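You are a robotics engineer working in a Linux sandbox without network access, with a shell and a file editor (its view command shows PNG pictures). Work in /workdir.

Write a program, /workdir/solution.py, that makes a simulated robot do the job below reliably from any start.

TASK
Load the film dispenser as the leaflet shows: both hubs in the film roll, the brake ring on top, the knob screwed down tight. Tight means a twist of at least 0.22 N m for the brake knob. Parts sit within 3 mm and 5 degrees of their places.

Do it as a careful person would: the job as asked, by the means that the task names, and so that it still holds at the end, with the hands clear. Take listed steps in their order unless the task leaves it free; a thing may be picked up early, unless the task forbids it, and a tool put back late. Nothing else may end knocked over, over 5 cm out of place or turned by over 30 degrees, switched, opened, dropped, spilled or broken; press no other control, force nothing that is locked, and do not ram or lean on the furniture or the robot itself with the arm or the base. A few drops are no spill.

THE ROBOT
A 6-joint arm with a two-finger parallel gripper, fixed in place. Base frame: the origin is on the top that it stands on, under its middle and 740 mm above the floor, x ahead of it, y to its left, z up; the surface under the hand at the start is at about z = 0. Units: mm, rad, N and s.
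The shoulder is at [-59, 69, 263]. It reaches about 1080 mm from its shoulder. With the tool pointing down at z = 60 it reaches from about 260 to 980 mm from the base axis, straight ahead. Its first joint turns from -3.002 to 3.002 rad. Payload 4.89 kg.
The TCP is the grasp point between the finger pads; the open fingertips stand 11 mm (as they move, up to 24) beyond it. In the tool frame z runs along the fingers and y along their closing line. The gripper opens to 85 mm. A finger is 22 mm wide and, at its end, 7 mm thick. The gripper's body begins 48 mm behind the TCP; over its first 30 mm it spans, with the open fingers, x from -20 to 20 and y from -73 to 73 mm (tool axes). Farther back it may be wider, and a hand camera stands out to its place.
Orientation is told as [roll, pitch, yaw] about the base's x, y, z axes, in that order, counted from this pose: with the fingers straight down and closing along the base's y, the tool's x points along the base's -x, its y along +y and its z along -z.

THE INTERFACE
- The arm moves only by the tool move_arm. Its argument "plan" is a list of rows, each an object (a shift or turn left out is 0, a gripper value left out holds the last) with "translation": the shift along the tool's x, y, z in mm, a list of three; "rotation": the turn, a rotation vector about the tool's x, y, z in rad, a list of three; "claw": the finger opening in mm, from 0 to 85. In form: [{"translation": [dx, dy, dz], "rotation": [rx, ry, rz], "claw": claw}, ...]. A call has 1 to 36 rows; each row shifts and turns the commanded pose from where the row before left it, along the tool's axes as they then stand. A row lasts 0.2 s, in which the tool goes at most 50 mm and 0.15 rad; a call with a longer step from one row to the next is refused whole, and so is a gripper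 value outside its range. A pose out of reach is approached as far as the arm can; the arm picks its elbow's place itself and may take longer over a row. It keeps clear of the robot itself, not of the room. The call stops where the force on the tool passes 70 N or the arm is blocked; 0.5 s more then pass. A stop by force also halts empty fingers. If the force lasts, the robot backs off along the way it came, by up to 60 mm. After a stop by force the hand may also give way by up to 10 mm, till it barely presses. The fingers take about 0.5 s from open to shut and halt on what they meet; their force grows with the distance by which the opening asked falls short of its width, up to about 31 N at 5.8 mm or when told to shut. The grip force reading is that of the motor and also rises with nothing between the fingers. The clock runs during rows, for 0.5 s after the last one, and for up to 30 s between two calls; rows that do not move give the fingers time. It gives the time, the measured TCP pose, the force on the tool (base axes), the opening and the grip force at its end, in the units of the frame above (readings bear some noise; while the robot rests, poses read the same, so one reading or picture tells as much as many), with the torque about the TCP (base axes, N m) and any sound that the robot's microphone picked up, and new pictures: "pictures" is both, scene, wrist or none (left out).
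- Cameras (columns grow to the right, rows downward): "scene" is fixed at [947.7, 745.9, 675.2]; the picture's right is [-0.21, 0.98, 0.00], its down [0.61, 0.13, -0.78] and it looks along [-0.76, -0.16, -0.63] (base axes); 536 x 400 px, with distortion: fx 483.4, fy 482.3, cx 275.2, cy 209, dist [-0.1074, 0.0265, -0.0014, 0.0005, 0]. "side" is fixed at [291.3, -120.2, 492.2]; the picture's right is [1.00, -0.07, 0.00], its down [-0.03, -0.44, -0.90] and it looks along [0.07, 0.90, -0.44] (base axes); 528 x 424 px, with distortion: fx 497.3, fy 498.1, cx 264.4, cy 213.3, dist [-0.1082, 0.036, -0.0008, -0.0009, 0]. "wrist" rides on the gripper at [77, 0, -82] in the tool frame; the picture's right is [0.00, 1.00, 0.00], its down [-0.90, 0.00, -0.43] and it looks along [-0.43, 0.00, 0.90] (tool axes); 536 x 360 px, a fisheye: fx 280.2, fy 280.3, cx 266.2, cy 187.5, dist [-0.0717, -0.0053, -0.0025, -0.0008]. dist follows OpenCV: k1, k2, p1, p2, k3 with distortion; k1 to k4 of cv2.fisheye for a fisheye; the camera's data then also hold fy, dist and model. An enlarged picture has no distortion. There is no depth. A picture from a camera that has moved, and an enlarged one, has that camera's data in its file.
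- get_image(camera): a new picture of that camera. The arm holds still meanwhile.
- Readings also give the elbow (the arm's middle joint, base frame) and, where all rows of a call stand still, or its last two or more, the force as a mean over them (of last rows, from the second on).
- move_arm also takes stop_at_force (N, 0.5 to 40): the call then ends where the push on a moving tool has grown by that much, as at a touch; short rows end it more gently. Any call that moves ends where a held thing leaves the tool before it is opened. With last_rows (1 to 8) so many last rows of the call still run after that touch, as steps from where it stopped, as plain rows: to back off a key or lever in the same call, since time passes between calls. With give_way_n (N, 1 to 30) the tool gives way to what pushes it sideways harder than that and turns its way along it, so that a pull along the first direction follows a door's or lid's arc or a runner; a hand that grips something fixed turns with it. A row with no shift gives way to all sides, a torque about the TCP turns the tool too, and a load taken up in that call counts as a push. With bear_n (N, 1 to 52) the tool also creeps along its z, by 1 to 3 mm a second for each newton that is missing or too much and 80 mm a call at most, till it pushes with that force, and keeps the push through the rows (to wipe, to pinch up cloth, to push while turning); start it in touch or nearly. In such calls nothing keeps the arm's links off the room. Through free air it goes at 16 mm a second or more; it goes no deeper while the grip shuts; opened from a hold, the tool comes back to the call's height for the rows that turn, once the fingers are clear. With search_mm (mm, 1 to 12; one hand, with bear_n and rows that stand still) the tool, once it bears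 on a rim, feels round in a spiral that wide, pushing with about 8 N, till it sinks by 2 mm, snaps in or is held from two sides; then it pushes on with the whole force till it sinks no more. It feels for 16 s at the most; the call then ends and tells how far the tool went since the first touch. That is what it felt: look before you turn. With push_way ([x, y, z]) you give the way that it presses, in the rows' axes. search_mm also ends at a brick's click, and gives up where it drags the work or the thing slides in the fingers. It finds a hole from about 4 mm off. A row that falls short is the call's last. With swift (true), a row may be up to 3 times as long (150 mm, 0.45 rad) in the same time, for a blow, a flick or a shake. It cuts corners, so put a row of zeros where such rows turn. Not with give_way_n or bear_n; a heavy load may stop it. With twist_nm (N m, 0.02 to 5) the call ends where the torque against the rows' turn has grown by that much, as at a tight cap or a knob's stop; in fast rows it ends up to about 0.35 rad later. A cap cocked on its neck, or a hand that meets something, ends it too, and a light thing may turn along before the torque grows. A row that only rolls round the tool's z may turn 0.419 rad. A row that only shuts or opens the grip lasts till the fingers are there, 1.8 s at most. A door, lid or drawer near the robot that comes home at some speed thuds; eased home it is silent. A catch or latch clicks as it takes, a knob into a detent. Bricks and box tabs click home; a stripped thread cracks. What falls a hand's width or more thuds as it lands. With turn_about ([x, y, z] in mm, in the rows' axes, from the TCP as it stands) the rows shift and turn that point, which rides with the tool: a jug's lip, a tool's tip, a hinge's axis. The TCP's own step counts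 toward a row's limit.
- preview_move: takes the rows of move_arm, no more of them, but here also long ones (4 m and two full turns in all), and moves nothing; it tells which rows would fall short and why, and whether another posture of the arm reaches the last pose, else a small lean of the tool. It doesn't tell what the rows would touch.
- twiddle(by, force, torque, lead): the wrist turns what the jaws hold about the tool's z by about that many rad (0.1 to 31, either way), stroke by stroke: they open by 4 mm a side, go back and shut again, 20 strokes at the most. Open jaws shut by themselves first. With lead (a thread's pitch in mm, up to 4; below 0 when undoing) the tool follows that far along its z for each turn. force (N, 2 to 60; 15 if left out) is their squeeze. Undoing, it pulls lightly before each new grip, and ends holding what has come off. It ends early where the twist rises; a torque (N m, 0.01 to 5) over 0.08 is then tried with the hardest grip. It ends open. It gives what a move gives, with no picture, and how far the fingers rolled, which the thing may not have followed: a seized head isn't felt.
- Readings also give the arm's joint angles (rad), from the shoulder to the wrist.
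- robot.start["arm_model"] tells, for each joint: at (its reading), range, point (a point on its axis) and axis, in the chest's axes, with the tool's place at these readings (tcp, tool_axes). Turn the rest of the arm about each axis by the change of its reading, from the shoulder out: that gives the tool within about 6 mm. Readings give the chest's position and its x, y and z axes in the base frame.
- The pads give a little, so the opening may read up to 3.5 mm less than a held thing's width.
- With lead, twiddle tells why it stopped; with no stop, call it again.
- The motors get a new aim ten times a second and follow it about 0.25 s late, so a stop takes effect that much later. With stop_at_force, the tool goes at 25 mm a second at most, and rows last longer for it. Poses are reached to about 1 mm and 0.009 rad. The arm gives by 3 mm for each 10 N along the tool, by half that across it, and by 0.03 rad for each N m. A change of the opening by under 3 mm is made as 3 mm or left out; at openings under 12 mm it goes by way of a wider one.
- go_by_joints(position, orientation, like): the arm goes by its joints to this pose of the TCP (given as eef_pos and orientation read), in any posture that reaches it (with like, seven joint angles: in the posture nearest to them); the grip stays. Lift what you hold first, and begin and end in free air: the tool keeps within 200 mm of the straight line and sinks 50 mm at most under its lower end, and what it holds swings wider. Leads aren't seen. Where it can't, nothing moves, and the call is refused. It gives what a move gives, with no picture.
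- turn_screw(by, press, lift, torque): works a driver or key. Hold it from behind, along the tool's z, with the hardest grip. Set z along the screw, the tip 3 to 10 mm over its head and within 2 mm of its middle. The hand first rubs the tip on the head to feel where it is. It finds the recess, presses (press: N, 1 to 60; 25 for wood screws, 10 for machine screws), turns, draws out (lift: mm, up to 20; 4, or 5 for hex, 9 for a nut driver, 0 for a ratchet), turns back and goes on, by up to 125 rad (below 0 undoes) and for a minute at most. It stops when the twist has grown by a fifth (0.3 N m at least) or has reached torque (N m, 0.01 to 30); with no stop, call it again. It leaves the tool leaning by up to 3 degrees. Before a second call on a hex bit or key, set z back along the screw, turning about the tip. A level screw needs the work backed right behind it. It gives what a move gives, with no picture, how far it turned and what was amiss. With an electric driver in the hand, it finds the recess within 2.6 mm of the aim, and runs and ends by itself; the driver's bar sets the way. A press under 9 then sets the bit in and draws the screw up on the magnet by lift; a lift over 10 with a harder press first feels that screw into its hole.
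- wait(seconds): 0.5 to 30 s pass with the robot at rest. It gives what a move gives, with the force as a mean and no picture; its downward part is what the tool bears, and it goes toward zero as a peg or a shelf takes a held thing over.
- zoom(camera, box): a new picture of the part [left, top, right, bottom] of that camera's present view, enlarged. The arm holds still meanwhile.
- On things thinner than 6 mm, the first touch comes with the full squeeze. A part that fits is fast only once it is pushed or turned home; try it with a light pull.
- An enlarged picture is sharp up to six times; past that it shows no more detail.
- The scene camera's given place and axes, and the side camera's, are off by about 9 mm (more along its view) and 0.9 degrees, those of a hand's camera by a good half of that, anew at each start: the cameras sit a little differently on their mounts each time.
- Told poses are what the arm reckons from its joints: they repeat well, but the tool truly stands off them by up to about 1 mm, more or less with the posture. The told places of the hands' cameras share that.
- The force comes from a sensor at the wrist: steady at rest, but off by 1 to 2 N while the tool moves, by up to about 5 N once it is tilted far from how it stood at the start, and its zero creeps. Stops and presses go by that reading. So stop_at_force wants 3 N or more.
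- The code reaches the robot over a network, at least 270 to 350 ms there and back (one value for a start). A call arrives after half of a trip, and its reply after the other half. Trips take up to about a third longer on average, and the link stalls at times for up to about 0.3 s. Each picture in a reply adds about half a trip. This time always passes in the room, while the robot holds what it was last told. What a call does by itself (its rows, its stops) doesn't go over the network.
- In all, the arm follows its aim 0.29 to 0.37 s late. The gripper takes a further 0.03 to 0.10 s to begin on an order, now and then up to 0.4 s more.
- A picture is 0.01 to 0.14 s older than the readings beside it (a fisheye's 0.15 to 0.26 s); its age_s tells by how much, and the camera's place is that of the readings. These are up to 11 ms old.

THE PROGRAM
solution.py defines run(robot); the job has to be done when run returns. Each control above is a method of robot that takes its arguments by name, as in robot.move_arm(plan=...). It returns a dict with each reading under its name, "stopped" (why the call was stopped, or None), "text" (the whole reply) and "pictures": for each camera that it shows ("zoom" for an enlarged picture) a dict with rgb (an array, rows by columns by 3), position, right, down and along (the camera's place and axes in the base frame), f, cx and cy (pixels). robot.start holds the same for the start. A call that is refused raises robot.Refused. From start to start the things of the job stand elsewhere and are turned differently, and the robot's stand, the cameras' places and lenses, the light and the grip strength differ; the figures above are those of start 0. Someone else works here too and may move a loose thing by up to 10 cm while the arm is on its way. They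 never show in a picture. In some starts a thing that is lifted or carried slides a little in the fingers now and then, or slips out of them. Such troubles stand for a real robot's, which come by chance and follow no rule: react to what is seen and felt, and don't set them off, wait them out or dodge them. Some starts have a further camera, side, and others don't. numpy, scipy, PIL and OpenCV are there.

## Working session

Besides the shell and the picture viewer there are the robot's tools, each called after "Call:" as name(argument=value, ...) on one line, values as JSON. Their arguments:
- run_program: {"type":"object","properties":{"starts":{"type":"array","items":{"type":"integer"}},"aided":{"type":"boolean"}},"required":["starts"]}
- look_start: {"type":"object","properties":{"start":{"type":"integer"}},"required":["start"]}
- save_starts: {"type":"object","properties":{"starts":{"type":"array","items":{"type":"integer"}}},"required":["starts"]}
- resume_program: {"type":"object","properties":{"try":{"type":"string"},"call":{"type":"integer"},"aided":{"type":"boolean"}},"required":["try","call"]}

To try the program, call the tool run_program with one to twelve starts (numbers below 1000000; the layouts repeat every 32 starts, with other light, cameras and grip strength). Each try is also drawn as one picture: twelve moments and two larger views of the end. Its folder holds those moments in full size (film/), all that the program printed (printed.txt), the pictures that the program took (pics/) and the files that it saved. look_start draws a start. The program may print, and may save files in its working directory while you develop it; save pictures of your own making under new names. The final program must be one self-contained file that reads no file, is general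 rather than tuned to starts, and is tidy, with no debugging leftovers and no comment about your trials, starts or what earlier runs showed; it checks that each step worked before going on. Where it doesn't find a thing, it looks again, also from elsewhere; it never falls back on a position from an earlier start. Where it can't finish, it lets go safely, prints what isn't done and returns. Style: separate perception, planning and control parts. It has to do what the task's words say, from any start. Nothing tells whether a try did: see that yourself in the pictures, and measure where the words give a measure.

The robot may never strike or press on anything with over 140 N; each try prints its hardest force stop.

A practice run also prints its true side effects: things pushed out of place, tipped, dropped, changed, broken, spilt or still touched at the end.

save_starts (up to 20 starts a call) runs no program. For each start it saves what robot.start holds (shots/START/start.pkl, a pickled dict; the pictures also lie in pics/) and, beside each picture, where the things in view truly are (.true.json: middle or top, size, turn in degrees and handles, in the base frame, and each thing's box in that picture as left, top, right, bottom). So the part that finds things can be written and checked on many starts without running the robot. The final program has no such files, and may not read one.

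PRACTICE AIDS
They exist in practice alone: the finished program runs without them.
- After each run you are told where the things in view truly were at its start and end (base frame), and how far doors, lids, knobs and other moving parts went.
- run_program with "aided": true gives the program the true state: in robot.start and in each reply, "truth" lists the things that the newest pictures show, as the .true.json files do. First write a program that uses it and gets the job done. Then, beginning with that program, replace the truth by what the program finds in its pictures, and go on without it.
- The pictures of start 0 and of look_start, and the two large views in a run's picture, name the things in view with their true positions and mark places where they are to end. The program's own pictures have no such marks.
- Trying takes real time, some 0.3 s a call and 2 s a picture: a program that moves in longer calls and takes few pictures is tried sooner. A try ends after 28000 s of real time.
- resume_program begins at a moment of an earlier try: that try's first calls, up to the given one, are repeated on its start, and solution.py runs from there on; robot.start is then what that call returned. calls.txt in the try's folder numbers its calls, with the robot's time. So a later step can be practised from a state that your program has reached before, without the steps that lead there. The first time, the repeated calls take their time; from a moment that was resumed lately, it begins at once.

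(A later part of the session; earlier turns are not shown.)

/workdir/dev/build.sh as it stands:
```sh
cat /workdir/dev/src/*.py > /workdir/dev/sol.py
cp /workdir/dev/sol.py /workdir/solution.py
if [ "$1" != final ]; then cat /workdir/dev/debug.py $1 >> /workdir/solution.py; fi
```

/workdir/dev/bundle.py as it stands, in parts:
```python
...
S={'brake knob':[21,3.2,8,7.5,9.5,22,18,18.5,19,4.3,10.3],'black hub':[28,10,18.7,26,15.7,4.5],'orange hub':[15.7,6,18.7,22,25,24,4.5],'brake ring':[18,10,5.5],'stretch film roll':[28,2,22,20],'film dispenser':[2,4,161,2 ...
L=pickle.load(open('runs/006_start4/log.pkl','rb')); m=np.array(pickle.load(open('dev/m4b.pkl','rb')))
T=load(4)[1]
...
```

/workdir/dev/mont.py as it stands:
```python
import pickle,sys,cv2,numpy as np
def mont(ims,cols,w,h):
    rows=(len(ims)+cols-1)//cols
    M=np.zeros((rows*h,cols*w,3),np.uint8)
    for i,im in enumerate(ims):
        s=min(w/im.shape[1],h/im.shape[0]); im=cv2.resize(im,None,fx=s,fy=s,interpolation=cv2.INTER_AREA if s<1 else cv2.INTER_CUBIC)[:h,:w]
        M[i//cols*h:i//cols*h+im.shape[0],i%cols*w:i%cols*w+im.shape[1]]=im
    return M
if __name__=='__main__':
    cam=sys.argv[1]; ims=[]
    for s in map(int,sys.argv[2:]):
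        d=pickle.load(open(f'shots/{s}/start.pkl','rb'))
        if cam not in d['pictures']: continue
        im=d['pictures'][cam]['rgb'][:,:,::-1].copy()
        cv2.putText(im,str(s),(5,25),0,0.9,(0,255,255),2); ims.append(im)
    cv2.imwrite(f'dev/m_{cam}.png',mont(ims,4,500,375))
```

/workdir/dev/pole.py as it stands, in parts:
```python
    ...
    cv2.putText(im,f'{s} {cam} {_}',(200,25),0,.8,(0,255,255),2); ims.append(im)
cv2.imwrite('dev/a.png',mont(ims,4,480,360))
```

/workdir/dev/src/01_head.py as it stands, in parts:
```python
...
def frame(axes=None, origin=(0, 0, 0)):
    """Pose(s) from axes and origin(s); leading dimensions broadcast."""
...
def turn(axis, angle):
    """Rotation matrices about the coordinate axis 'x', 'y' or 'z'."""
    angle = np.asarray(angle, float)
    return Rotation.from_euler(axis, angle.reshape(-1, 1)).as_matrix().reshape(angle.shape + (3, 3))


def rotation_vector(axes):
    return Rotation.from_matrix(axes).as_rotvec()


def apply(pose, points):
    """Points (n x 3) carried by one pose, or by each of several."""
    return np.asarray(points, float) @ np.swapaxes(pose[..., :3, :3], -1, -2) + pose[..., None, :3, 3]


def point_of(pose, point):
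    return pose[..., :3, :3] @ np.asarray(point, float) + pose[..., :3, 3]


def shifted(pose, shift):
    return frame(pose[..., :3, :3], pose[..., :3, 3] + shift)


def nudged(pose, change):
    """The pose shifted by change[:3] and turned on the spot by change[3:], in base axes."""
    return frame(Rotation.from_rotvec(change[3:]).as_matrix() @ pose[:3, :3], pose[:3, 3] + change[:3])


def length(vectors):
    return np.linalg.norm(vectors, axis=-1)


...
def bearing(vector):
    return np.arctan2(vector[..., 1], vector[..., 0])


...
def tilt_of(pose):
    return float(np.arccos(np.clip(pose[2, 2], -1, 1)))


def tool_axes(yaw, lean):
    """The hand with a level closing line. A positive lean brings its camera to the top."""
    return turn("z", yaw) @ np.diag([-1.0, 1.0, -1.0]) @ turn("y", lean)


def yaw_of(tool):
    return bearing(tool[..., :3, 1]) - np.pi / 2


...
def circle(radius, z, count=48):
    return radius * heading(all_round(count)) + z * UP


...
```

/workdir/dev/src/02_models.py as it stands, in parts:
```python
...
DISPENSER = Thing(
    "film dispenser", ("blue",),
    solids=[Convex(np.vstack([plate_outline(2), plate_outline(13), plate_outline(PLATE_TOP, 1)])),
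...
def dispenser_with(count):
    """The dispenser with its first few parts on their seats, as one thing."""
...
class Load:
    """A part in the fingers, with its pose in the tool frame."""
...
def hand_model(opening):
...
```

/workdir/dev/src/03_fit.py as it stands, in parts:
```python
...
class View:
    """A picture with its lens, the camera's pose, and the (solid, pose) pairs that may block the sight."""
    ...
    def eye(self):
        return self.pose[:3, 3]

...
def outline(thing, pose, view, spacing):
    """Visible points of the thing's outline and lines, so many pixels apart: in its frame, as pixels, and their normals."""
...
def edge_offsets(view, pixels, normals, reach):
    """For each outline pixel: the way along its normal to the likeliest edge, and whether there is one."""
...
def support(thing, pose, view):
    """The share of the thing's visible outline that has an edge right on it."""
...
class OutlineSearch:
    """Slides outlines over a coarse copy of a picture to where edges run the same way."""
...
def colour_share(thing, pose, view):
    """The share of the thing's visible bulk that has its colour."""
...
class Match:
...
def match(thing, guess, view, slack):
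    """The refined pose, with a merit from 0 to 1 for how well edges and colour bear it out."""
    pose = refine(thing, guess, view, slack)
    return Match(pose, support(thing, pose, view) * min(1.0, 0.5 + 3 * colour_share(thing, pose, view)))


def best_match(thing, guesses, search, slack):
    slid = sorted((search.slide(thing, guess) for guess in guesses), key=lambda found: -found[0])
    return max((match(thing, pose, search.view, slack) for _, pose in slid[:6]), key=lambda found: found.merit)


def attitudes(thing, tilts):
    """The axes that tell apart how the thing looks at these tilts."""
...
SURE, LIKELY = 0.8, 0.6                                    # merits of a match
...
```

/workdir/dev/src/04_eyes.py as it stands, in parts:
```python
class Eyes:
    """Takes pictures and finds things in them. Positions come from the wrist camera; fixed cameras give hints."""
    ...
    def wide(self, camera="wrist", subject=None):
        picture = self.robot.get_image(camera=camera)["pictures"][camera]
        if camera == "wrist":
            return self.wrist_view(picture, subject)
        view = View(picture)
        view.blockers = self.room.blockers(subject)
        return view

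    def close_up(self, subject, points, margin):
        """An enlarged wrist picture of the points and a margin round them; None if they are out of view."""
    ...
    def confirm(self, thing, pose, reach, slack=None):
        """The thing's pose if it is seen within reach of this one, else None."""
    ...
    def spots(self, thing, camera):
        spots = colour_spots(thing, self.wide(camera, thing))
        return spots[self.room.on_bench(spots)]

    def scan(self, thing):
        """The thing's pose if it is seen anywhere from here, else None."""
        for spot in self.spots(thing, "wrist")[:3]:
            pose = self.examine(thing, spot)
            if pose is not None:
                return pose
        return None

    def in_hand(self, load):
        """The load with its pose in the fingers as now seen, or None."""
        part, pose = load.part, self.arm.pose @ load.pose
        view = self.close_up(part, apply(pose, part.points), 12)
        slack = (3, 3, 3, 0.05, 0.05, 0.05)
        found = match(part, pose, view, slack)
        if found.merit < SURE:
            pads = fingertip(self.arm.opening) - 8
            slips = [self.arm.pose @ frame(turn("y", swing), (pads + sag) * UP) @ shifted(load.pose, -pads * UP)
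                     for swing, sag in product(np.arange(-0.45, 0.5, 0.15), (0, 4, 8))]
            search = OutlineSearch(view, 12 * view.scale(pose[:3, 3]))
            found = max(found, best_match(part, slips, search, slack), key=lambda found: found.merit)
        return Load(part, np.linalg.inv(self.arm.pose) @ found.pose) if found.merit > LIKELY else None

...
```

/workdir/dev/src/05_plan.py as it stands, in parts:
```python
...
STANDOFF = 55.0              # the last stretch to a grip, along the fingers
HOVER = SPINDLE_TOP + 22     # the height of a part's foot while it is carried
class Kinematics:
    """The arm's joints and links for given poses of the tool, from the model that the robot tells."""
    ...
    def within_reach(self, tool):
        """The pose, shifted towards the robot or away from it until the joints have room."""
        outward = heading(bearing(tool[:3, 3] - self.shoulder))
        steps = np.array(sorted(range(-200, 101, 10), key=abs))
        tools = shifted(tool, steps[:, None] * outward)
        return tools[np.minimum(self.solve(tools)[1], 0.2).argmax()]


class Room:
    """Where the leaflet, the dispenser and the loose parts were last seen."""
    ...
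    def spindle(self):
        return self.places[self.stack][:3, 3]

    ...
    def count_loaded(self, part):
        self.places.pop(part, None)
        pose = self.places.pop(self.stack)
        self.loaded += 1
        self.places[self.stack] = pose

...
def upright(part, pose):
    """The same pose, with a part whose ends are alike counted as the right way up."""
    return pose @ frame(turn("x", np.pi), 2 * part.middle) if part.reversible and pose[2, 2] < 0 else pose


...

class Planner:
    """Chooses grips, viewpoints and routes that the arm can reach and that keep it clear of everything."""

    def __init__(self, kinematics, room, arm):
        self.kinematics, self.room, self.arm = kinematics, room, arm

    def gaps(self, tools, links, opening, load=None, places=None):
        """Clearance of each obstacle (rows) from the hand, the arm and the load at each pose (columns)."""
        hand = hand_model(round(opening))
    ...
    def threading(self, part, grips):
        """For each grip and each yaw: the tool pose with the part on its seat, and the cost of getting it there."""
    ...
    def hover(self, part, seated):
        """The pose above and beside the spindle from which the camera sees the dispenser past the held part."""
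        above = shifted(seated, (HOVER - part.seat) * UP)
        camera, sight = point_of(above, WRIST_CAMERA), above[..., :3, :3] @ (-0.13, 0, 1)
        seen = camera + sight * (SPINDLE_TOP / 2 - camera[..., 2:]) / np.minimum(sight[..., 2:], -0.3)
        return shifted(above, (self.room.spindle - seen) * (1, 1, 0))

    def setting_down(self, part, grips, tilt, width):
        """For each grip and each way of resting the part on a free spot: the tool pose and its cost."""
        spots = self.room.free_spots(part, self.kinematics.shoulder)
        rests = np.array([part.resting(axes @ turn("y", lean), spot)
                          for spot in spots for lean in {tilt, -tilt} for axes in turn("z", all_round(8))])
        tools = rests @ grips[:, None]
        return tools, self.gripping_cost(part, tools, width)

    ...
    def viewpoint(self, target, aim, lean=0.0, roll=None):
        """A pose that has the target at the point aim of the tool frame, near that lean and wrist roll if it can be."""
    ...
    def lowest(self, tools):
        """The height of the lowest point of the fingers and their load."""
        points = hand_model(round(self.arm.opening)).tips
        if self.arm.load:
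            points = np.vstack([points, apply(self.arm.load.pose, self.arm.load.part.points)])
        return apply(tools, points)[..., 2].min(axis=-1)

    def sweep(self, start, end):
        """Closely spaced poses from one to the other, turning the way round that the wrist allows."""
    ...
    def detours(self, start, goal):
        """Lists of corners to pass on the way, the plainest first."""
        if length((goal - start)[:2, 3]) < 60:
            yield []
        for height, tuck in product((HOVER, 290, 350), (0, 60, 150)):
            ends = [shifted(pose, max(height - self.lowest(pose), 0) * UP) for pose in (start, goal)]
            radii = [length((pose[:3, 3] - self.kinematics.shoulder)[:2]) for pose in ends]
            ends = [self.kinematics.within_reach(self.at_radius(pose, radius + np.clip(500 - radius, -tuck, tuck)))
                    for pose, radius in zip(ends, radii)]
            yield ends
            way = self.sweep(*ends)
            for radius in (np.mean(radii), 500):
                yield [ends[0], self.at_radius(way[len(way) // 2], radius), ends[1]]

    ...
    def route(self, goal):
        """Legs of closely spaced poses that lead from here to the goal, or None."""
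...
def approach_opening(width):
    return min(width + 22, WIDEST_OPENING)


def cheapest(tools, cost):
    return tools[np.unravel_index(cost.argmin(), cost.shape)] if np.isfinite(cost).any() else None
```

```bash
cd /workdir && cat > dev/src/06_control.py <<'E'

# ======================================================================================
# Control
# ======================================================================================

class Setback(Exception):
    """A step did not go as planned. The job looks again and goes on from what it finds."""


class Arm:
    """Moves the arm and the fingers, and keeps the latest readings."""

    def __init__(self, robot):
        self.robot = robot
        self.load = None
        self.missed = []         # poses that it did not get to
        self.note(robot.start)

    def note(self, reply):
        """Take in a reply; gives why the call was stopped, if it was."""
        axes = Rotation.from_euler("xyz", reply["orientation"]).as_matrix() @ tool_axes(0.0, 0.0)
        self.pose = frame(axes, reply["eef_pos"])
        self.force, self.torque = np.array(reply["force"]), np.array(reply["wrist_torque"])
        self.opening = float(np.clip(reply["grip_width"], 0, WIDEST_OPENING))
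        if self.load and (self.opening < 6 or "left the tool" in (reply["stopped"] or "")):
            part, self.load = self.load.part, None
            raise Setback(f"the {part.name} left the fingers")
        return reply["stopped"]

    def blockers(self, subject):
        blockers = [(solid, self.pose) for solid in hand_model(round(self.opening)).solids]
        if self.load and self.load.part is not subject:
            blockers += [(solid, self.pose @ self.load.pose) for solid in self.load.part.solids]
        return blockers

    def follow(self, poses, **guards):
        """Pass through the poses, one to a row; gives whether a guard or an obstacle stopped it."""
        poses = np.concatenate([self.pose[None], poses])
        rows = [{"translation": step[:3, 3].tolist(), "rotation": rotation_vector(step[:3, :3]).tolist()}
                for step in np.linalg.inv(poses[:-1]) @ poses[1:]]
        return any(self.note(self.robot.move_arm(plan=rows[first:first + 36], pictures="none", **guards))
                   for first in range(0, len(rows), 36))

    def slide(self, goal, step=20.0, **guards):
        """Go straight to the goal, so many millimetres to a row."""
        change = np.r_[(goal - self.pose)[:3, 3], rotation_vector(goal[:3, :3] @ self.pose[:3, :3].T)]
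        count = int(max(length(change[:3]) / step, length(change[3:]) / 0.1)) + 1
        return self.follow([nudged(self.pose, change * (row + 1) / count) for row in range(count)], **guards)

    def set_opening(self, opening):
        if abs(opening - self.opening) > 3:
            self.note(self.robot.move_arm(plan=[{"claw": float(opening)}], pictures="none"))

    def let_go(self):
        self.load = None
        self.set_opening(min(self.opening + 18, WIDEST_OPENING))

    def twiddle(self, angle, torque):
        """Turn what is between the fingers down its thread; gives whether the twist rose to the torque."""
        stop = self.note(self.robot.twiddle(by=angle, force=15, torque=torque, lead=THREAD_PITCH))
        if stop and "rose to the torque" not in stop:
            raise Setback(f"the turning ended early: {stop}")
        return bool(stop)

    def pause(self, seconds):
        self.note(self.robot.wait(seconds=seconds))


# ======================================================================================
# The job
# ======================================================================================

ATTEMPTS = 14                # for one part, counting each turning over and each new grip
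SEAT_TOLERANCE = 2.0
AIMED_TWIST = 1.4 * TIGHT_TWIST


class Job:
    def __init__(self, robot):
        self.robot = robot
        self.arm = Arm(robot)
        self.room = Room()
        self.eyes = Eyes(robot, self.arm, self.room)
        self.planner = Planner(Kinematics(robot.start), self.room, self.arm)
        self.release_tilt = None     # how the part in the fingers is to be set down, if not on the spindle
        self.knob_tight = False

    # ---- moving about

    def travel(self, goal):
        """Go to the goal by a clear route; the way down among the things is felt for."""
        legs = None if goal is None else self.planner.route(goal)
        if legs is None:
            self.arm.missed += [] if goal is None else [goal]
            raise Setback("there is no clear way to the next pose")
        feeling = legs[-1:] if self.planner.lowest(goal) < HOVER - 10 else []
        brisk = [pose for leg in legs[:len(legs) - len(feeling)] for pose in [*leg[2:-1:3], leg[-1], leg[-1]]]
        stopped = bool(brisk) and self.arm.follow(brisk)
        if feeling and not stopped:
            stopped = self.arm.follow(self.planner.sweep(self.arm.pose, goal), stop_at_force=12)
        if stopped or length(apply(self.arm.pose, 100 * np.eye(3)) - apply(goal, 100 * np.eye(3))).max() > 12:
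            self.arm.missed.append(goal)
            raise Setback("the arm did not get to its pose")

    def rise(self):
        height = HOVER - self.planner.lowest(self.arm.pose)
        if height > 0:
            self.arm.slide(self.planner.kinematics.within_reach(shifted(self.arm.pose, height * UP)))

    def look_at(self, target, aim, lean=0.0, roll=None):
        if not self.arm.load and self.planner.lowest(self.arm.pose) > HOVER - 10:
            self.arm.set_opening(WIDEST_OPENING)
        self.travel(self.planner.viewpoint(target, aim, lean, roll))

    def persist(self, step, *arguments):
        """Repeat the step until it says that it is done; gives whether it got there."""
        for _ in range(ATTEMPTS):
            try:
                if step(*arguments):
                    return True
            except (Setback, self.robot.Refused) as trouble:
                print(f"Setback: {trouble}.")
        return False

    # ---- finding things

    def places_to_search(self, thing, last):
        """(target, wrist roll) for each further look: where it was, where the fixed cameras hint, then all over."""
        if last is not None:
            yield last[:3, 3], None
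        for roll in (-1.5, 1.5):
            for camera in self.eyes.fixed:
                for spot in self.eyes.spots(thing, camera)[:2]:
                    yield spot, roll
            for x in (-350, 0, 350):
                yield point_of(self.room.leaflet, (x, -250 + 70 * roll, 0)), roll

    def locate(self, thing):
        last = self.room.places.pop(thing, None)
        pose = self.eyes.scan(thing)
        for target, roll in () if pose is not None else self.places_to_search(thing, last):
            try:
                self.look_at(target, (-30, 0, 260), roll=roll)
            except Setback:
                continue
            pose = self.eyes.scan(thing)
            if pose is not None:
                break
        if pose is None:
            raise Setback(f"the {thing.name} is nowhere to be seen")
        self.room.note(thing, pose)

    def find_leaflet(self):
        """Place the leaflet, which is the one tall obstacle: roughly from afar, then with the wrist camera."""
        found = max((find_leaflet(self.eyes.wide(camera)) for camera in self.eyes.fixed), key=lambda found: found.merit)
        self.room.leaflet = found.pose
        return True

    def calibrate(self):
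        """Find the dispenser and see it from several sides, which shows how the wrist camera truly sits."""
        stack = self.room.stack
        self.locate(stack)
        looks = []
        for aim, lean, roll in (((-25, 0, 240), 0.0, 1.8), ((10, 60, 190), 0.3, 0.6),
                                ((-30, -70, 250), -0.3, -0.6), ((0, 0, 180), 0.0, -1.8)):
            self.look_at(point_of(self.room.places[stack], (0, 25, 60)), aim, lean, roll)
            pose = self.eyes.confirm(stack, self.room.places[stack], 35 if len(looks) < 2 else 15)
            if pose is not None:
                looks.append((self.arm.pose, pose))
                self.room.note(stack, pose)
        if len(looks) < 3:
            raise Setback("the dispenser was not seen well from enough sides")
        self.room.note(stack, self.eyes.calibrate(looks))
        return True

    def survey(self):
        self.look_at(point_of(self.room.leaflet, (0, -80, 0)), (-20, 0, 420))
        found = find_leaflet(self.eyes.wide())
        if found.merit > SURE:
            self.room.leaflet = found.pose
        for part in PARTS:
            pose = self.eyes.scan(part)
            if pose is not None:
                self.room.note(part, pose)
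        for part in PARTS:
            if part not in self.room.places:
                self.locate(part)
        return True

    def check_place(self, thing, reach):
        """See again where the thing is; gives how far that is from where it was thought to be."""
        before = self.room.places[thing]
        pose = self.eyes.confirm(thing, before, reach)
        if pose is None:
            self.locate(thing)
            raise Setback(f"the {thing.name} was not where it had been seen")
        self.room.note(thing, pose)
        return length(point_of(pose, thing.middle) - point_of(before, thing.middle))

    def inspect_spindle(self, part):
        """Note the part's pose if it is on the spindle."""
        self.look_at(self.room.spindle + (part.seat + part.middle[2]) * UP, (-10, 0, max(140, 230 - part.seat)), -0.3)
        self.room.places[part] = frame(origin=self.room.spindle + part.seat * UP)
        try:
            self.check_place(self.room.stack, 15)
        finally:
            del self.room.places[part]
        pose = self.eyes.on_spindle(part)
        if pose is not None:
            self.room.note(part, pose)

    # ---- handling a part

    def pick_up(self, part):
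        pick = self.planner.pick(part)
        if pick is None:
            self.locate(part)
            raise Setback(f"the fingers cannot get at the {part.name}")
        planned_for, standoff = self.room.places[part], frame(origin=-STANDOFF * UP)
        self.arm.set_opening(approach_opening(pick.width))
        self.travel(pick.tool @ standoff)
        if self.check_place(part, 20) > 12:
            raise Setback(f"the {part.name} was not where it had been seen")
        tool = realigned(pick.tool, planned_for, self.room.places[part])
        self.arm.slide(tool @ standoff)
        if self.arm.slide(tool, 5, stop_at_force=6) and length((self.arm.pose - tool)[:3, 3]) > 3:
            self.arm.missed.append(tool)
            self.arm.slide(tool @ standoff)
            raise Setback(f"the hand met something on its way to the {part.name}")
        if self.check_place(part, 8) > 4:
            self.arm.slide(tool @ standoff)
            raise Setback(f"the {part.name} is not between the fingers")
        self.arm.set_opening(0)
        pose = upright(part, self.room.places.pop(part))
        if abs(self.arm.opening - pick.width) > 4.5:
            self.arm.set_opening(approach_opening(pick.width))
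            self.arm.slide(tool @ standoff)
            raise Setback(f"the fingers did not close on the {part.name} as they should")
        self.arm.load, self.release_tilt = Load(part, np.linalg.inv(self.arm.pose) @ pose), pick.release_tilt

    def held_pose(self):
        return self.arm.pose @ self.arm.load.pose

    def set_down(self, part):
        """Rest the held part on a free spot of the bench."""
        grip = np.linalg.inv(self.arm.load.pose)
        grip = frame(turn("z", -yaw_of(grip))) @ grip
        tool = cheapest(*self.planner.setting_down(part, grip[None], self.release_tilt, self.arm.opening))
        self.travel(None if tool is None else shifted(tool, 15 * UP))
        self.arm.slide(shifted(tool, -4 * UP), 2, stop_at_force=4)
        self.arm.let_go()
        self.arm.slide(self.arm.pose @ frame(origin=-STANDOFF * UP))
        self.arm.pause(1.0)
        self.locate(part)

    def with_foot_at(self, height):
        """The tool pose that has the held part upright on the spindle's axis."""
        return realigned(self.arm.pose, self.held_pose(), frame(origin=self.room.spindle + height * UP))

    def foot_height(self):
        return self.held_pose()[2, 3] - self.room.spindle[2]

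    def thread(self, part):
        """Bring the held part over the spindle and feel it onto the tip."""
        seated = cheapest(*self.planner.threading(part, np.linalg.inv(self.arm.load.pose)[None]))
        if seated is None:
            self.release_tilt = 0.0
            raise Setback(f"the {part.name} cannot go on the spindle as it is held")
        self.travel(self.planner.hover(part, seated))
        if self.check_place(self.room.stack, 20) > 12:
            raise Setback("the dispenser was not where it had been seen")
        self.arm.slide(self.with_foot_at(HOVER))
        load = self.eyes.in_hand(self.arm.load)
        if load is None:
            self.arm.pause(0.5)
            self.release_tilt = 0.0
            raise Setback(f"it is not clear how the {part.name} sits in the fingers")
        self.arm.load = load
        if tilt_of(self.held_pose()) > 0.12:
            raise Setback(f"the {part.name} has turned in the fingers")
        self.arm.slide(self.with_foot_at(SPINDLE_TOP + 8), 5)
        self.arm.slide(self.with_foot_at(SPINDLE_TOP + 3), 2, stop_at_force=4)
        if self.arm.slide(self.with_foot_at(SPINDLE_TOP - 12), 2, stop_at_force=4) and self.foot_height() > SPINDLE_TOP - 5:
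            self.rise()
            raise Setback(f"the {part.name} met the tip of the spindle")

    def push_home(self, part):
        """Take the held part down the spindle to its seat, pushing harder where it sticks."""
        forces = [6, 15, 30]
        while forces:
            left = self.foot_height() - part.seat
            height, step = (max(left - 45, 6), 5) if left > 8 else (-4, 2)
            stopped = self.arm.slide(self.with_foot_at(part.seat + height), step, stop_at_force=forces[0])
            if self.foot_height() < part.seat + SEAT_TOLERANCE:
                break
            if stopped:
                del forces[0]
        self.arm.let_go()

    def screw_down(self):
        self.arm.load = None
        self.knob_tight = any(self.arm.twiddle(12, AIMED_TWIST) for _ in range(5))

    def load(self, part):
        """One round of work on the part; gives whether it was found finished."""
        if self.room.stack not in self.room.places:
            self.locate(self.room.stack)
        if not self.arm.load:
            if part not in self.room.places:
                self.rise()
                self.inspect_spindle(part)
            if part not in self.room.places:
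                self.locate(part)
            if self.is_seated(part) and (part is not KNOB or self.knob_tight):
                self.room.count_loaded(part)
                return True
            self.pick_up(part)
        if not self.is_threaded(self.held_pose()):
            self.arm.slide(shifted(self.arm.pose, 20 * UP), 10)
            if self.release_tilt is not None:
                self.set_down(part)
                return False
            self.thread(part)
        if part is KNOB:
            self.screw_down()
        else:
            self.push_home(part)
        return False

    def is_threaded(self, pose):
        x, y, z = pose[:3, 3] - self.room.spindle
        return np.hypot(x, y) < 3 and z < SPINDLE_TOP - 5 and tilt_of(pose) < 0.08

    def is_seated(self, part):
        pose = upright(part, self.room.places[part])
        return self.is_threaded(pose) and abs(pose[2, 3] - self.room.spindle[2] - part.seat) < SEAT_TOLERANCE

    def work(self):
        if all(self.persist(step) for step in (self.find_leaflet, self.calibrate, self.survey)):
            all(self.persist(self.load, part) for part in PARTS)
        left = [part.name for part in PARTS[self.room.loaded:]]
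        print("Not done: " + ", ".join(left) + "." if left else "The dispenser is loaded and its knob is tight.")


def run(robot):
    Job(robot).work()
E
python - <<'E'
s=open('/workdir/dev/src/05_plan.py').read()
s=s.replace("for radius in (np.mean(radii), 500):","for radius in (max(radii) + 20, 500):")
s=s.replace('''class Planner:''','''def realigned(tool, before, after):
    """The tool pose that goes along with a round part from one pose to another, without turning about its axis."""
    axes = Rotation.align_vectors([after[:3, 2]], [before[:3, 2]])[0].as_matrix()
    return frame(axes, after[:3, 3] - axes @ before[:3, 3]) @ tool


class Planner:''')
open('/workdir/dev/src/05_plan.py','w').write(s)
s=open('/workdir/dev/src/04_eyes.py').read()
s=s.replace('''    def in_hand(''','''    def on_spindle(self, part):
        """The part's pose if it is on the spindle at any height, else None."""
        for top in (part.seat + 9, SPINDLE_TOP):
            guesses = [frame(axes, self.room.spindle + height * UP)
                       for axes in attitudes(part, (0.0,)) for height in np.arange(part.seat, top, 4)]
            view = self.close_up(part, np.vstack([apply(guesses[end], part.points) for end in (0, -1)]), 8)
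            if view is not None:
                found = best_match(part, guesses, OutlineSearch(view, 0), (1, 1, 4, 0.01, 0.01, 0.3))
                if found.merit > LIKELY:
                    return found.pose
        return None

    def in_hand(''')
open('/workdir/dev/src/04_eyes.py','w').write(s)
s=open('/workdir/dev/src/03_fit.py').read()
s=s.replace('''    return Match(pose, support(thing, pose, view) * min(1.0, 0.5 + 3 * colour_share(thing, pose, view)))''','''    at_its_height = np.exp(-((pose[2, 3] - guess[2, 3]) / (9 * slack[2])) ** 2)
    return Match(pose, support(thing, pose, view) * min(1.0, 0.5 + 3 * colour_share(thing, pose, view)) * at_its_height)''')
open('/workdir/dev/src/03_fit.py','w').write(s)
E
cat > dev/debug.py <<'E'


# ---------------- development recorder
import pickle as _pk, time as _time, traceback as _tb
np.set_printoptions(precision=1, suppress=True, linewidth=220)
_LOG=[]; _TR={}; _J=[]; _BEST={}
_N={'film roll':'stretch film roll'}
class _Rec:
    def __init__(s,r): s._r=r; s.start=r.start; s.Refused=r.Refused; s.n=0; s.t=0
    def __getattr__(s,name):
        f=getattr(s._r,name)
        def g(**k):
            r=f(**k); s.n+=1
            for t in r.get('truth') or []: _TR[t['name']]=t
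            if 'eef_pos' in r and name not in('zoom','get_image'):
                s.t=r['time_s']
                ex=[l[:110] for l in r['text'].split('\n') if l.split(':')[0] not in("joints allow a turn about the tool's z of",'time_s','eef_pos','orientation','force','wrist_torque','grip_width','gripper_force','joint angles','elbow','chest position','chest axes','mean force')]
                ex=[e.split(':')[0]+' FORCE' if 'changed by as much' in e else e for e in ex]
                print('    #%d'%s.n,name[:4],len(k.get('plan',[])),'t%.0f'%r['time_s'],np.array(r['eef_pos']),'F',r['force'],'Tz',r['wrist_torque'][2],'w',r['grip_width'],*ex)
            return r
        return g
_match=match
def match(thing,guess,view,slack):
    m=_match(thing,guess,view,slack)
    if id(view) not in _BEST:
        _BEST[id(view)]=e=dict(keep=view,name=thing.name,n=_J[0].room.loaded,merit=-1,call=_J[0].robot.n,pic=view.pic,vpose=view.pose,tool=_J[0].arm.pose,opening=_J[0].arm.opening,truth=dict(_TR),places={t.name:p for t,p in _J[0].room.places.items()}); _LOG.append(e)
    e=_BEST[id(view)]
    if m.merit>e['merit']: e.update(merit=m.merit,pose=m.pose,guess=guess,slack=slack)
    return m
_vi=View.__init__
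def _vinit(s,p,m=None): _vi(s,p,m); s.pic=p
View.__init__=_vinit
def _wrap(name):
    f=getattr(Eyes,name)
    def g(s,th,*a,**k):
        n0=len(_LOG); t=_time.process_time(); r=f(s,th,*a,**k); P=r; x=''
        if name=='in_hand':
            if r is not None: P=s.arm.pose@r.pose; x=f'slid {(r.pose-th.pose)[:3,3]} y {r.pose[1,3]:.1f} {np.degrees(r.pose[:3,2]-th.pose[:3,2])}'
            th=th.part
        if name=='confirm' and r is not None: x=f'moved {(r-a[0])[:3,3]}'
        if name=='on_spindle' and r is not None: x=f'off {r[:3,3]-s.room.spindle-th.seat*UP}'
        T=_TR.get(_N.get(th.name,th.name))
        if T and P is not None:
            c=(th.points.min(0)+th.points.max(0))/2 if th in PARTS else (0,27.5,80.4)
            x+=f" ERR {point_of(P,c)-T['centre']} tilt {T['tilt']}"
        elif T: x+=f" true {T['centre']} tilt {T['tilt']}"
        print('  ',name,th.name,'log',len(_LOG)-1,'m %.2f'%(_LOG[-1]['merit'] if len(_LOG)>n0 else -1),None if P is None else f'{P[:3,3]} t{np.degrees(tilt_of(P)):.1f}',x,'%.1fs'%(_time.process_time()-t))
        for e in _LOG[n0:]: e['keep']._gradients={}; e['keep'].__dict__.pop('tones',None); e['kind']=name
        return r
    setattr(Eyes,name,g)
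for _n in('confirm','examine','on_spindle','in_hand'): _wrap(_n)
def _say(cls,name,after=None):
    f=getattr(cls,name)
    def g(s,*a,**k):
        if not after: print(name.upper(),*[x.name for x in a if isinstance(x,Thing)])
        r=f(s,*a,**k)
        if after: print(' ',name,after(s,r,*a))
        return r
    setattr(cls,name,g)
for _n in('locate','pick_up','thread','set_down','inspect_spindle','screw_down'): _say(Job,_n)
_say(Eyes,'calibrate',lambda s,r,*a:f'{s.mount_error[:3,3]} {rotation_vector(s.mount_error[:3,:3])*1000} {r[:3,3]}')
_say(Planner,'pick',lambda s,r,*a:r and f'lean {np.arcsin(r.tool[2,0]):.2f} roll {s.kinematics.roll(r.tool):.1f} w {r.width} release {r.release_tilt}')
_lg=Arm.let_go
def _let(s):
    if s.load: print('  let_go foot %.1f'%((s.pose@s.load.pose)[2,3]-s.load.part.seat))
    _lg(s)
Arm.let_go=_let
_fl=find_leaflet
def find_leaflet(v):
    r=_fl(v); print('  leaflet %.2f'%r.merit,r.pose[:2,3],np.degrees(bearing(r.pose[:3,0]))); return r
def _main(job): job.work()
def run(robot):
    job=Job(_Rec(robot)); _J.append(job)
    try: _main(job)
    finally:
        for e in _LOG: e.pop('keep')
        _pk.dump(_LOG,open('log.pkl','wb')); print('END t',job.robot.t,'calls',job.robot.n)
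E
cat > dev/x_tight.py <<'E'
_sd=Job.screw_down
def _screw(s):
    _sd(s); a=s.arm
    a.set_opening(0)
    for i in range(14):
        a.note(a.robot.move_arm(plan=[dict(rotation=[0,0,0.01]),{},{}],pictures='none')); print('   roll %.3f'%yaw_of(a.pose))
        if abs(a.torque[2])>0.3: break
    a.let_go()
Job.screw_down=_screw
E
cat > dev/vl.py <<'E'
import sys,pickle,glob; sys.path.insert(0,'dev')
from sol import *
from mont import mont
def thing_of(e): return dispenser_with(e['n']) if e['name']=='film dispenser' else [p for p in PARTS if p.name==e['name']][0]
def view_of(e):
    v=View(e['pic']); v.pose=e['vpose']; v.blockers=[(s,e['tool']) for s in hand_model(round(e['opening'])).solids]
    for n,p in e['places'].items():
        if n!=e['name']: v.blockers+=[(s,p) for s in thing_of(dict(name=n,n=e['n'])).solids]
    return v
def getlog(r): return pickle.load(open(glob.glob(f'runs/{int(r):03d}_*')[0]+'/log.pkl','rb'))
def draw(e,label,pose=None):
    v=view_of(e); im=(255*(v.rgb/255.)**.6).astype(np.uint8)[:,:,::-1].copy()
    _,px,nr=outline(thing_of(e),e['pose'] if pose is None else pose,v,8)
    if len(px):
        o,f=edge_offsets(v,px,nr,3)
        for q,ok in zip(px,f&(abs(o)<1.5)): cv2.circle(im,tuple(np.round(q).astype(int)),2,(0,255,0) if ok else (255,0,255),-1)
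    cv2.putText(im,label,(5,22),0,.7,(0,255,255),2); return im
def save(ims):
    k=6 if len(ims)>15 else 5 if len(ims)>8 else 4 if len(ims)>3 else len(ims); w=min(500,1900//k)
    cv2.imwrite('dev/a.png',mont(ims,k,w,w))
if __name__=='__main__':
    ims=[]
    for a in sys.argv[1:]:
        r,_,ii=a.partition(':'); L=getlog(r)
        for i in (map(int,ii.split(',')) if ii else range(len(L))): e=L[i]; ims.append(draw(e,f"{r}:{i} {e.get('kind')} {e['merit']:.2f}"))
    save(ims)
E
bash dev/build.sh dev/x_tight.py; python -c "import solution, scipy; print(scipy.__version__)"
```

```text
1.16.1
```

Call:
run_program(starts=[4,6,10], aided=true)

```text
start 4: the program ran to its end; ended at 519 s after 190 calls; force stops 0; side effects: none; picture: runs/008_start4/film.png
truly, at the start (base frame, mm): film dispenser middle [185.0, 507.0, 80.0], turned 54.0 degrees; black hub middle [332.0, 725.0, 16.0], turned -99.0 degrees; stretch film roll middle [492.0, 667.0, 50.0], turned -17.0 degrees; orange hub middle [488.0, 841.0, 17.0], turned -120.0 degrees; brake ring middle [381.0, 823.0, 5.0], turned -127.0 degrees; brake knob middle [356.0, 541.0, 13.0], turned -166.0 degrees
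truly, at the end (base frame, mm): film dispenser middle [248.0, 567.0, 80.0], turned 51.0 degrees; black hub middle [270.0, 550.0, 30.0], turned -100.0 degrees; stretch film roll middle [270.0, 550.0, 74.0], turned 1.0 degrees; orange hub middle [270.0, 550.0, 119.0], turned -122.0 degrees; brake ring middle [269.0, 549.0, 141.0], turned -136.0 degrees; brake knob middle [269.0, 549.0, 158.0], turned 37.0 degrees; leaflet middle [203.0, 922.0, 133.0], turned 50.0 degrees
0.1 -0.2] tilt 0 0.2s
    #166 move 1 t313 [355.6 541.5  28.5] F [-0.1, -0.1, 3.2] Tz 0.01 w 41.6
    #167 move 3 t314 [355.5 541.6  47.6] F [0.0, 0.4, -0.4] Tz -0.01 w 41.6
THREAD brake knob
    #168 move 36 t322 [218.7 556.5 211.4] F [0.2, 0.1, -0.2] Tz 0.0 w 41.6
    #169 move 3 t324 [218.8 556.4 211.3] F [0.2, 0.5, -0.2] Tz 0.0 w 41.6
   confirm film dispenser log 51 m 0.92 [268.9 552.7  -0. ] t0.1 moved [ 0.  -0.5  0.1] ERR [-0.3  0.1  0.4] tilt 0 0.3s
    #171 move 3 t326 [269.2 552.6 211.1] F [-0.4, 0.6, 0.2] Tz 0.0 w 41.6
   in_hand brake knob log 52 m 0.72 [269.4 552.7 182.9] t0.5 slid [ 0.3  0.1 -0. ] y -0.2 [-0.2 -0.   0. ] ERR [0.3 0.7 0.4] tilt 0 0.6s
    #173 move 3 t329 [269.2 552.8 197.1] F [-0.1, 0.5, 1.0] Tz 0.0 w 41.6
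    #174 move 3 t331 [268.2 552.8 192.9] F [-0.3, 0.6, 0.4] Tz 0.01 w 41.6
    #175 move 8 t333 [269.2 552.6 182. ] F [-0.5, 0.1, 1.2] Tz 0.01 w 41.6 stopped in row 7 FORCE
SCREW_DOWN
    #176 twid 0 t376 [269.  552.1 179.9] F [0.3, 0.8, 0.3] Tz -0.01 w 61.6 fingers rolled: 12.008 strokes: 5
    #177 twid 0 t431 [268.7 550.5 178.3] F [-0.5, 0.3, 0.7] Tz -0.01 w 61.6 fingers rolled: 12.008 strokes: 6
    #178 twid 0 t478 [268.8 550.9 175.1] F [-0.5, 0.2, 0.1] Tz 0.01 w 62.1 fingers rolled: 12.008 strokes: 5
    #179 twid 0 t503 [268.8 549.7 174.9] F [0.1, -0.3, -0.3] Tz 0.0 w 61.6 fingers rolled: 1.868 strokes: 3 stopped: the twist at the wrist rose to the torque asked for
    #180 move 1 t505 [268.8 549.7 175.1] F [0.1, -1.0, 1.2] Tz -0.21 w 40.3
    #181 move 3 t506 [268.9 549.7 175. ] F [0.3, 2.5, -0.6] Tz 0.28 w 40.3
   roll 0.409
    #182 move 3 t508 [269.1 549.6 174.9] F [-0.2, 1.4, -0.3] Tz 0.22 w 40.3
   roll 0.401
    #183 move 3 t510 [269.1 549.6 174.8] F [-0.7, -2.1, 2.1] Tz 0.0 w 40.3
   roll 0.396
    #184 move 3 t512 [269.3 549.4 174.7] F [2.6, 2.0, -0.2] Tz 0.43 w 40.3
   roll 0.382
    #185 move 1 t513 [269.1 549.3 174.6] F [0.0, -0.2, 0.0] Tz 0.01 w 58.4
    #186 move 2 t514 [268.9 549.3 203.3] F [-0.6, 0.1, -0.4] Tz 0.0 w 58.4
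INSPECT_SPINDLE brake knob
    #187 move 1 t516 [268.9 549.3 203.3] F [-0.5, -0.1, -0.5] Tz -0.01 w 85.1
    #188 move 4 t518 [224.7 527.1 294.4] F [-0.1, 1.3, 0.1] Tz -0.04 w 85.1
   confirm film dispenser log 53 m 0.91 [269.1 549.8  -0.1] t0.1 moved [ 0.2 -2.9 -0.1] ERR [-0.3  0.   0.3] tilt 0 0.3s
   on_spindle brake knob log 54 m 0.68 [268.8 549.6 146.1] t0.3 off [-0.3 -0.2  0.2] ERR [-0.1  0.6  0.6] tilt 0 0.6s
The dispenser is loaded and its knob is tight.
END t 517.5 calls 190

start 6: the program ran to its end; ended at 557 s after 214 calls; force stops 0; side effects: none; picture: runs/008_start6/film.png
truly, at the start (base frame, mm): film dispenser middle [211.0, -527.0, 80.0], turned 59.0 degrees; black hub middle [270.0, -325.0, 16.0], turned 149.0 degrees; stretch film roll middle [235.0, -799.0, 50.0], turned -34.0 degrees; orange hub middle [56.0, -698.0, 17.0], turned 42.0 degrees; brake ring middle [293.0, -236.0, 5.0], turned -107.0 degrees; brake knob middle [263.0, -148.0, 13.0], turned -105.0 degrees; leaflet middle [475.0, -482.0, 133.0], turned -96.0 degrees
truly, at the end (base frame, mm): film dispenser middle [212.0, -527.0, 80.0], turned 60.0 degrees; black hub middle [236.0, -541.0, 30.0], turned -8.0 degrees; stretch film roll middle [236.0, -541.0, 74.0], turned -23.0 degrees; orange hub middle [236.0, -541.0, 119.0], turned 61.0 degrees; brake ring middle [236.0, -541.0, 141.0], turned -118.0 degrees; brake knob middle [235.0, -541.0, 158.0], turned -57.0 degrees; leaflet middle [475.0, -482.0, 133.0], turned -96.0 degrees
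 0.4 -1.1 -0.1] tilt 0 0.3s
    #191 move 1 t358 [ 239.6 -329.1   28.5] F [0.6, 0.3, 0.3] Tz 0.02 w 41.6
    #192 move 3 t360 [ 239.3 -329.4   48. ] F [0.6, 0.1, -0.6] Tz 0.0 w 41.6
THREAD brake knob
    #193 move 20 t365 [ 275.  -513.3  211.2] F [0.3, 0.2, -0.4] Tz 0.0 w 41.6
   confirm film dispenser log 55 m 0.91 [ 234.1 -541.8    0.3] t0.2 moved [-0.5 -0.   0.4] ERR [-0.3 -0.7  0.8] tilt 0 0.3s
    #195 move 3 t367 [ 232.8 -542.4  211.6] F [0.1, 0.2, -0.1] Tz 0.03 w 41.6
   in_hand brake knob log 56 m 0.68 [ 233.9 -541.7  183.8] t0.3 slid [-0.1 -0.1 -0.3] y -0.1 [-0.1  0.4  0. ] ERR [-1.  -0.6  0.3] tilt 0 0.6s
    #197 move 3 t370 [ 233.2 -542.6  197.6] F [0.1, 0.2, 0.0] Tz 0.03 w 41.6
    #198 move 3 t372 [ 233.  -542.8  192.3] F [0.0, 0.2, -0.2] Tz 0.01 w 41.6
    #199 move 8 t374 [ 233.2 -542.8  181.8] F [0.3, 0.4, 0.3] Tz 0.02 w 41.6 stopped in row 7 FORCE
SCREW_DOWN
    #200 twid 0 t418 [ 234.3 -542.2  179.2] F [0.4, 0.1, -0.3] Tz 0.01 w 61.1 fingers rolled: 12.008 strokes: 5
    #201 twid 0 t474 [ 234.5 -540.8  177.1] F [0.2, -0.2, -0.1] Tz 0.02 w 61.1 fingers rolled: 12.008 strokes: 6
    #202 twid 0 t517 [ 234.7 -541.5  174.4] F [0.5, 0.1, 0.1] Tz 0.01 w 62.1 fingers rolled: 12.008 strokes: 5
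    #203 twid 0 t542 [ 235.  -541.4  174.6] F [0.3, 0.3, -0.2] Tz 0.02 w 60.5 fingers rolled: 1.885 strokes: 3 stopped: the twist at the wrist rose to the torque asked for
    #204 move 1 t543 [ 235.  -541.5  174.8] F [1.8, -1.0, -0.2] Tz 0.15 w 40.3
    #205 move 3 t545 [ 235.  -541.4  174.6] F [-0.6, 1.4, -0.1] Tz 0.05 w 40.3
   roll -1.778
    #206 move 3 t547 [ 235.  -541.4  174.5] F [-0.5, 1.7, 0.1] Tz 0.03 w 40.3
   roll -1.786
    #207 move 3 t548 [ 235.1 -541.3  174.4] F [-1.0, 1.8, 1.4] Tz 0.19 w 40.3
   roll -1.794
    #208 move 3 t550 [ 235.  -541.4  174.3] F [1.1, -1.0, 0.1] Tz 0.45 w 40.3
   roll -1.805
    #209 move 1 t551 [ 235.  -541.4  174.2] F [0.2, 0.4, 0.0] Tz 0.01 w 58.2
    #210 move 2 t552 [ 234.9 -540.9  203. ] F [0.3, 0.1, -0.2] Tz 0.01 w 58.2
INSPECT_SPINDLE brake knob
    #211 move 1 t554 [ 234.9 -541.   202.9] F [0.2, -0.2, 0.0] Tz 0.0 w 85.1
    #212 move 4 t556 [ 247.9 -492.9  293.8] F [0.6, 0.0, 0.4] Tz -0.02 w 85.1
   confirm film dispenser log 57 m 0.90 [ 235.5 -541.7    0.3] t0.2 moved [ 1.4  0.1 -0. ] ERR [ 0.1 -0.7  0.8] tilt 0 0.3s
   on_spindle brake knob log 58 m 0.73 [ 235.2 -541.7  146.2] t0.3 off [-0.3 -0.  -0.1] ERR [ 0.2 -0.8  0.7] tilt 0 0.6s
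The dispenser is loaded and its knob is tight.
END t 555.8 calls 214

start 10: the program ran to its end; ended at 508 s after 183 calls; force stops 0; side effects: none; picture: runs/008_start10/film.png
truly, at the start (base frame, mm): film dispenser middle [355.0, 808.0, 80.0], turned -109.0 degrees; black hub middle [460.0, 415.0, 16.0], turned 134.0 degrees; stretch film roll middle [558.0, 857.0, 50.0], turned 167.0 degrees; orange hub middle [592.0, 691.0, 17.0], turned -26.0 degrees; brake ring middle [319.0, 530.0, 5.0], turned -41.0 degrees; brake knob middle [295.0, 630.0, 13.0], turned -20.0 degrees
truly, at the end (base frame, mm): film dispenser middle [421.0, 800.0, 80.0], turned -99.0 degrees; black hub middle [394.0, 805.0, 30.0], turned 122.0 degrees; stretch film roll middle [394.0, 804.0, 74.0], turned 130.0 degrees; orange hub middle [394.0, 805.0, 119.0], turned -74.0 degrees; brake ring middle [394.0, 805.0, 141.0], turned -65.0 degrees; brake knob middle [394.0, 804.0, 158.0], turned 130.0 degrees; leaflet middle [180.0, 956.0, 133.0], turned 50.0 degrees
s
    #159 move 1 t295 [296.  631.1  82.7] F [0.0, 0.1, 0.3] Tz 0.02 w 64.0
    #160 move 12 t298 [295.5 629.9  27.5] F [-0.3, 0.4, 0.8] Tz 0.0 w 64.0
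   confirm brake knob log 50 m 0.72 [295.8 630.3   0.9] t0.1 moved [-0.2 -0.   1. ] ERR [0.8 0.3 0.4] tilt 0 0.3s
    #162 move 1 t301 [295.5 629.9  27.8] F [0.0, 0.0, 0.6] Tz -0.01 w 40.7
    #163 move 2 t302 [295.4 629.9  46.9] F [-0.3, 0.0, -0.5] Tz -0.02 w 40.7
THREAD brake knob
    #164 move 32 t310 [349.5 817.5 209.9] F [-0.4, -0.2, -0.3] Tz -0.02 w 40.7
   confirm film dispenser log 51 m 0.86 [397.  805.6   0.1] t0.3 moved [ 0.1 -0.6  0.3] ERR [ 0.8 -0.1  0.7] tilt 0 0.4s
    #166 move 3 t312 [397.5 805.9 209.4] F [0.1, 0.3, -0.3] Tz 0.02 w 40.7
   in_hand brake knob log 52 m 0.71 [398.5 805.3 183. ] t1.1 slid [ 1.4 -0.3 -0.4] y 0.1 [-1.  -0.1  0. ] ERR [ 0.3 -0.5  1.5] tilt 0 0.7s
    #168 move 3 t315 [397.2 806.5 195.9] F [-0.1, -0.3, -0.1] Tz 0.0 w 40.7
    #169 move 3 t317 [396.4 805.9 190.4] F [-0.3, -0.1, 0.3] Tz -0.01 w 40.7
    #170 move 8 t319 [396.2 805.7 181. ] F [1.0, 0.5, 1.0] Tz -0.02 w 40.7 stopped in row 7 FORCE
SCREW_DOWN
    #171 twid 0 t364 [395.  804.4 180.1] F [-0.4, -0.1, -0.1] Tz -0.02 w 60.8 fingers rolled: 12.008 strokes: 5
    #172 twid 0 t422 [396.3 804.7 178.1] F [-0.2, 0.1, -0.2] Tz 0.01 w 60.8 fingers rolled: 12.008 strokes: 6
    #173 twid 0 t469 [395.  803.3 175.3] F [-0.6, 0.9, 0.3] Tz 0.0 w 60.3 fingers rolled: 12.008 strokes: 5
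    #174 twid 0 t495 [394.7 804.  175.7] F [-0.1, -0.1, 0.0] Tz -0.01 w 60.8 fingers rolled: 1.78 strokes: 3 stopped: the twist at the wrist rose to the torque asked for
    #175 move 1 t497 [394.5 804.  175.9] F [-0.1, -1.4, 1.2] Tz -0.1 w 40.7
    #176 move 3 t499 [394.5 803.9 175.9] F [0.3, 2.2, 0.0] Tz 0.19 w 40.7
   roll 0.449
    #177 move 3 t500 [394.4 803.9 175.8] F [-0.2, 0.1, 0.6] Tz 0.37 w 40.7
   roll 0.442
    #178 move 1 t502 [394.4 803.9 175.8] F [-0.1, 0.2, 0.2] Tz 0.0 w 58.8
    #179 move 2 t503 [394.5 803.5 203.7] F [-0.1, 0.2, -0.2] Tz -0.01 w 58.8
INSPECT_SPINDLE brake knob
    #180 move 1 t504 [394.5 803.5 203.9] F [-0.2, 0.1, -0.2] Tz -0.02 w 85.3
    #181 move 4 t506 [353.6 779.9 293.6] F [0.3, 1.0, -0.6] Tz -0.04 w 85.3
   confirm film dispenser log 53 m 0.80 [395.  805.   -0.5] t0.1 moved [-2.  -0.7 -0.6] ERR [ 1.   0.5 -0. ] tilt 0 0.3s
   on_spindle brake knob log 54 m 0.72 [394.3 804.4 146.5] t0.4 off [-0.8 -0.6  1. ] ERR [0.3 0.4 1. ] tilt 0 0.5s
The dispenser is loaded and its knob is tight.
END t 506.4 calls 183
```

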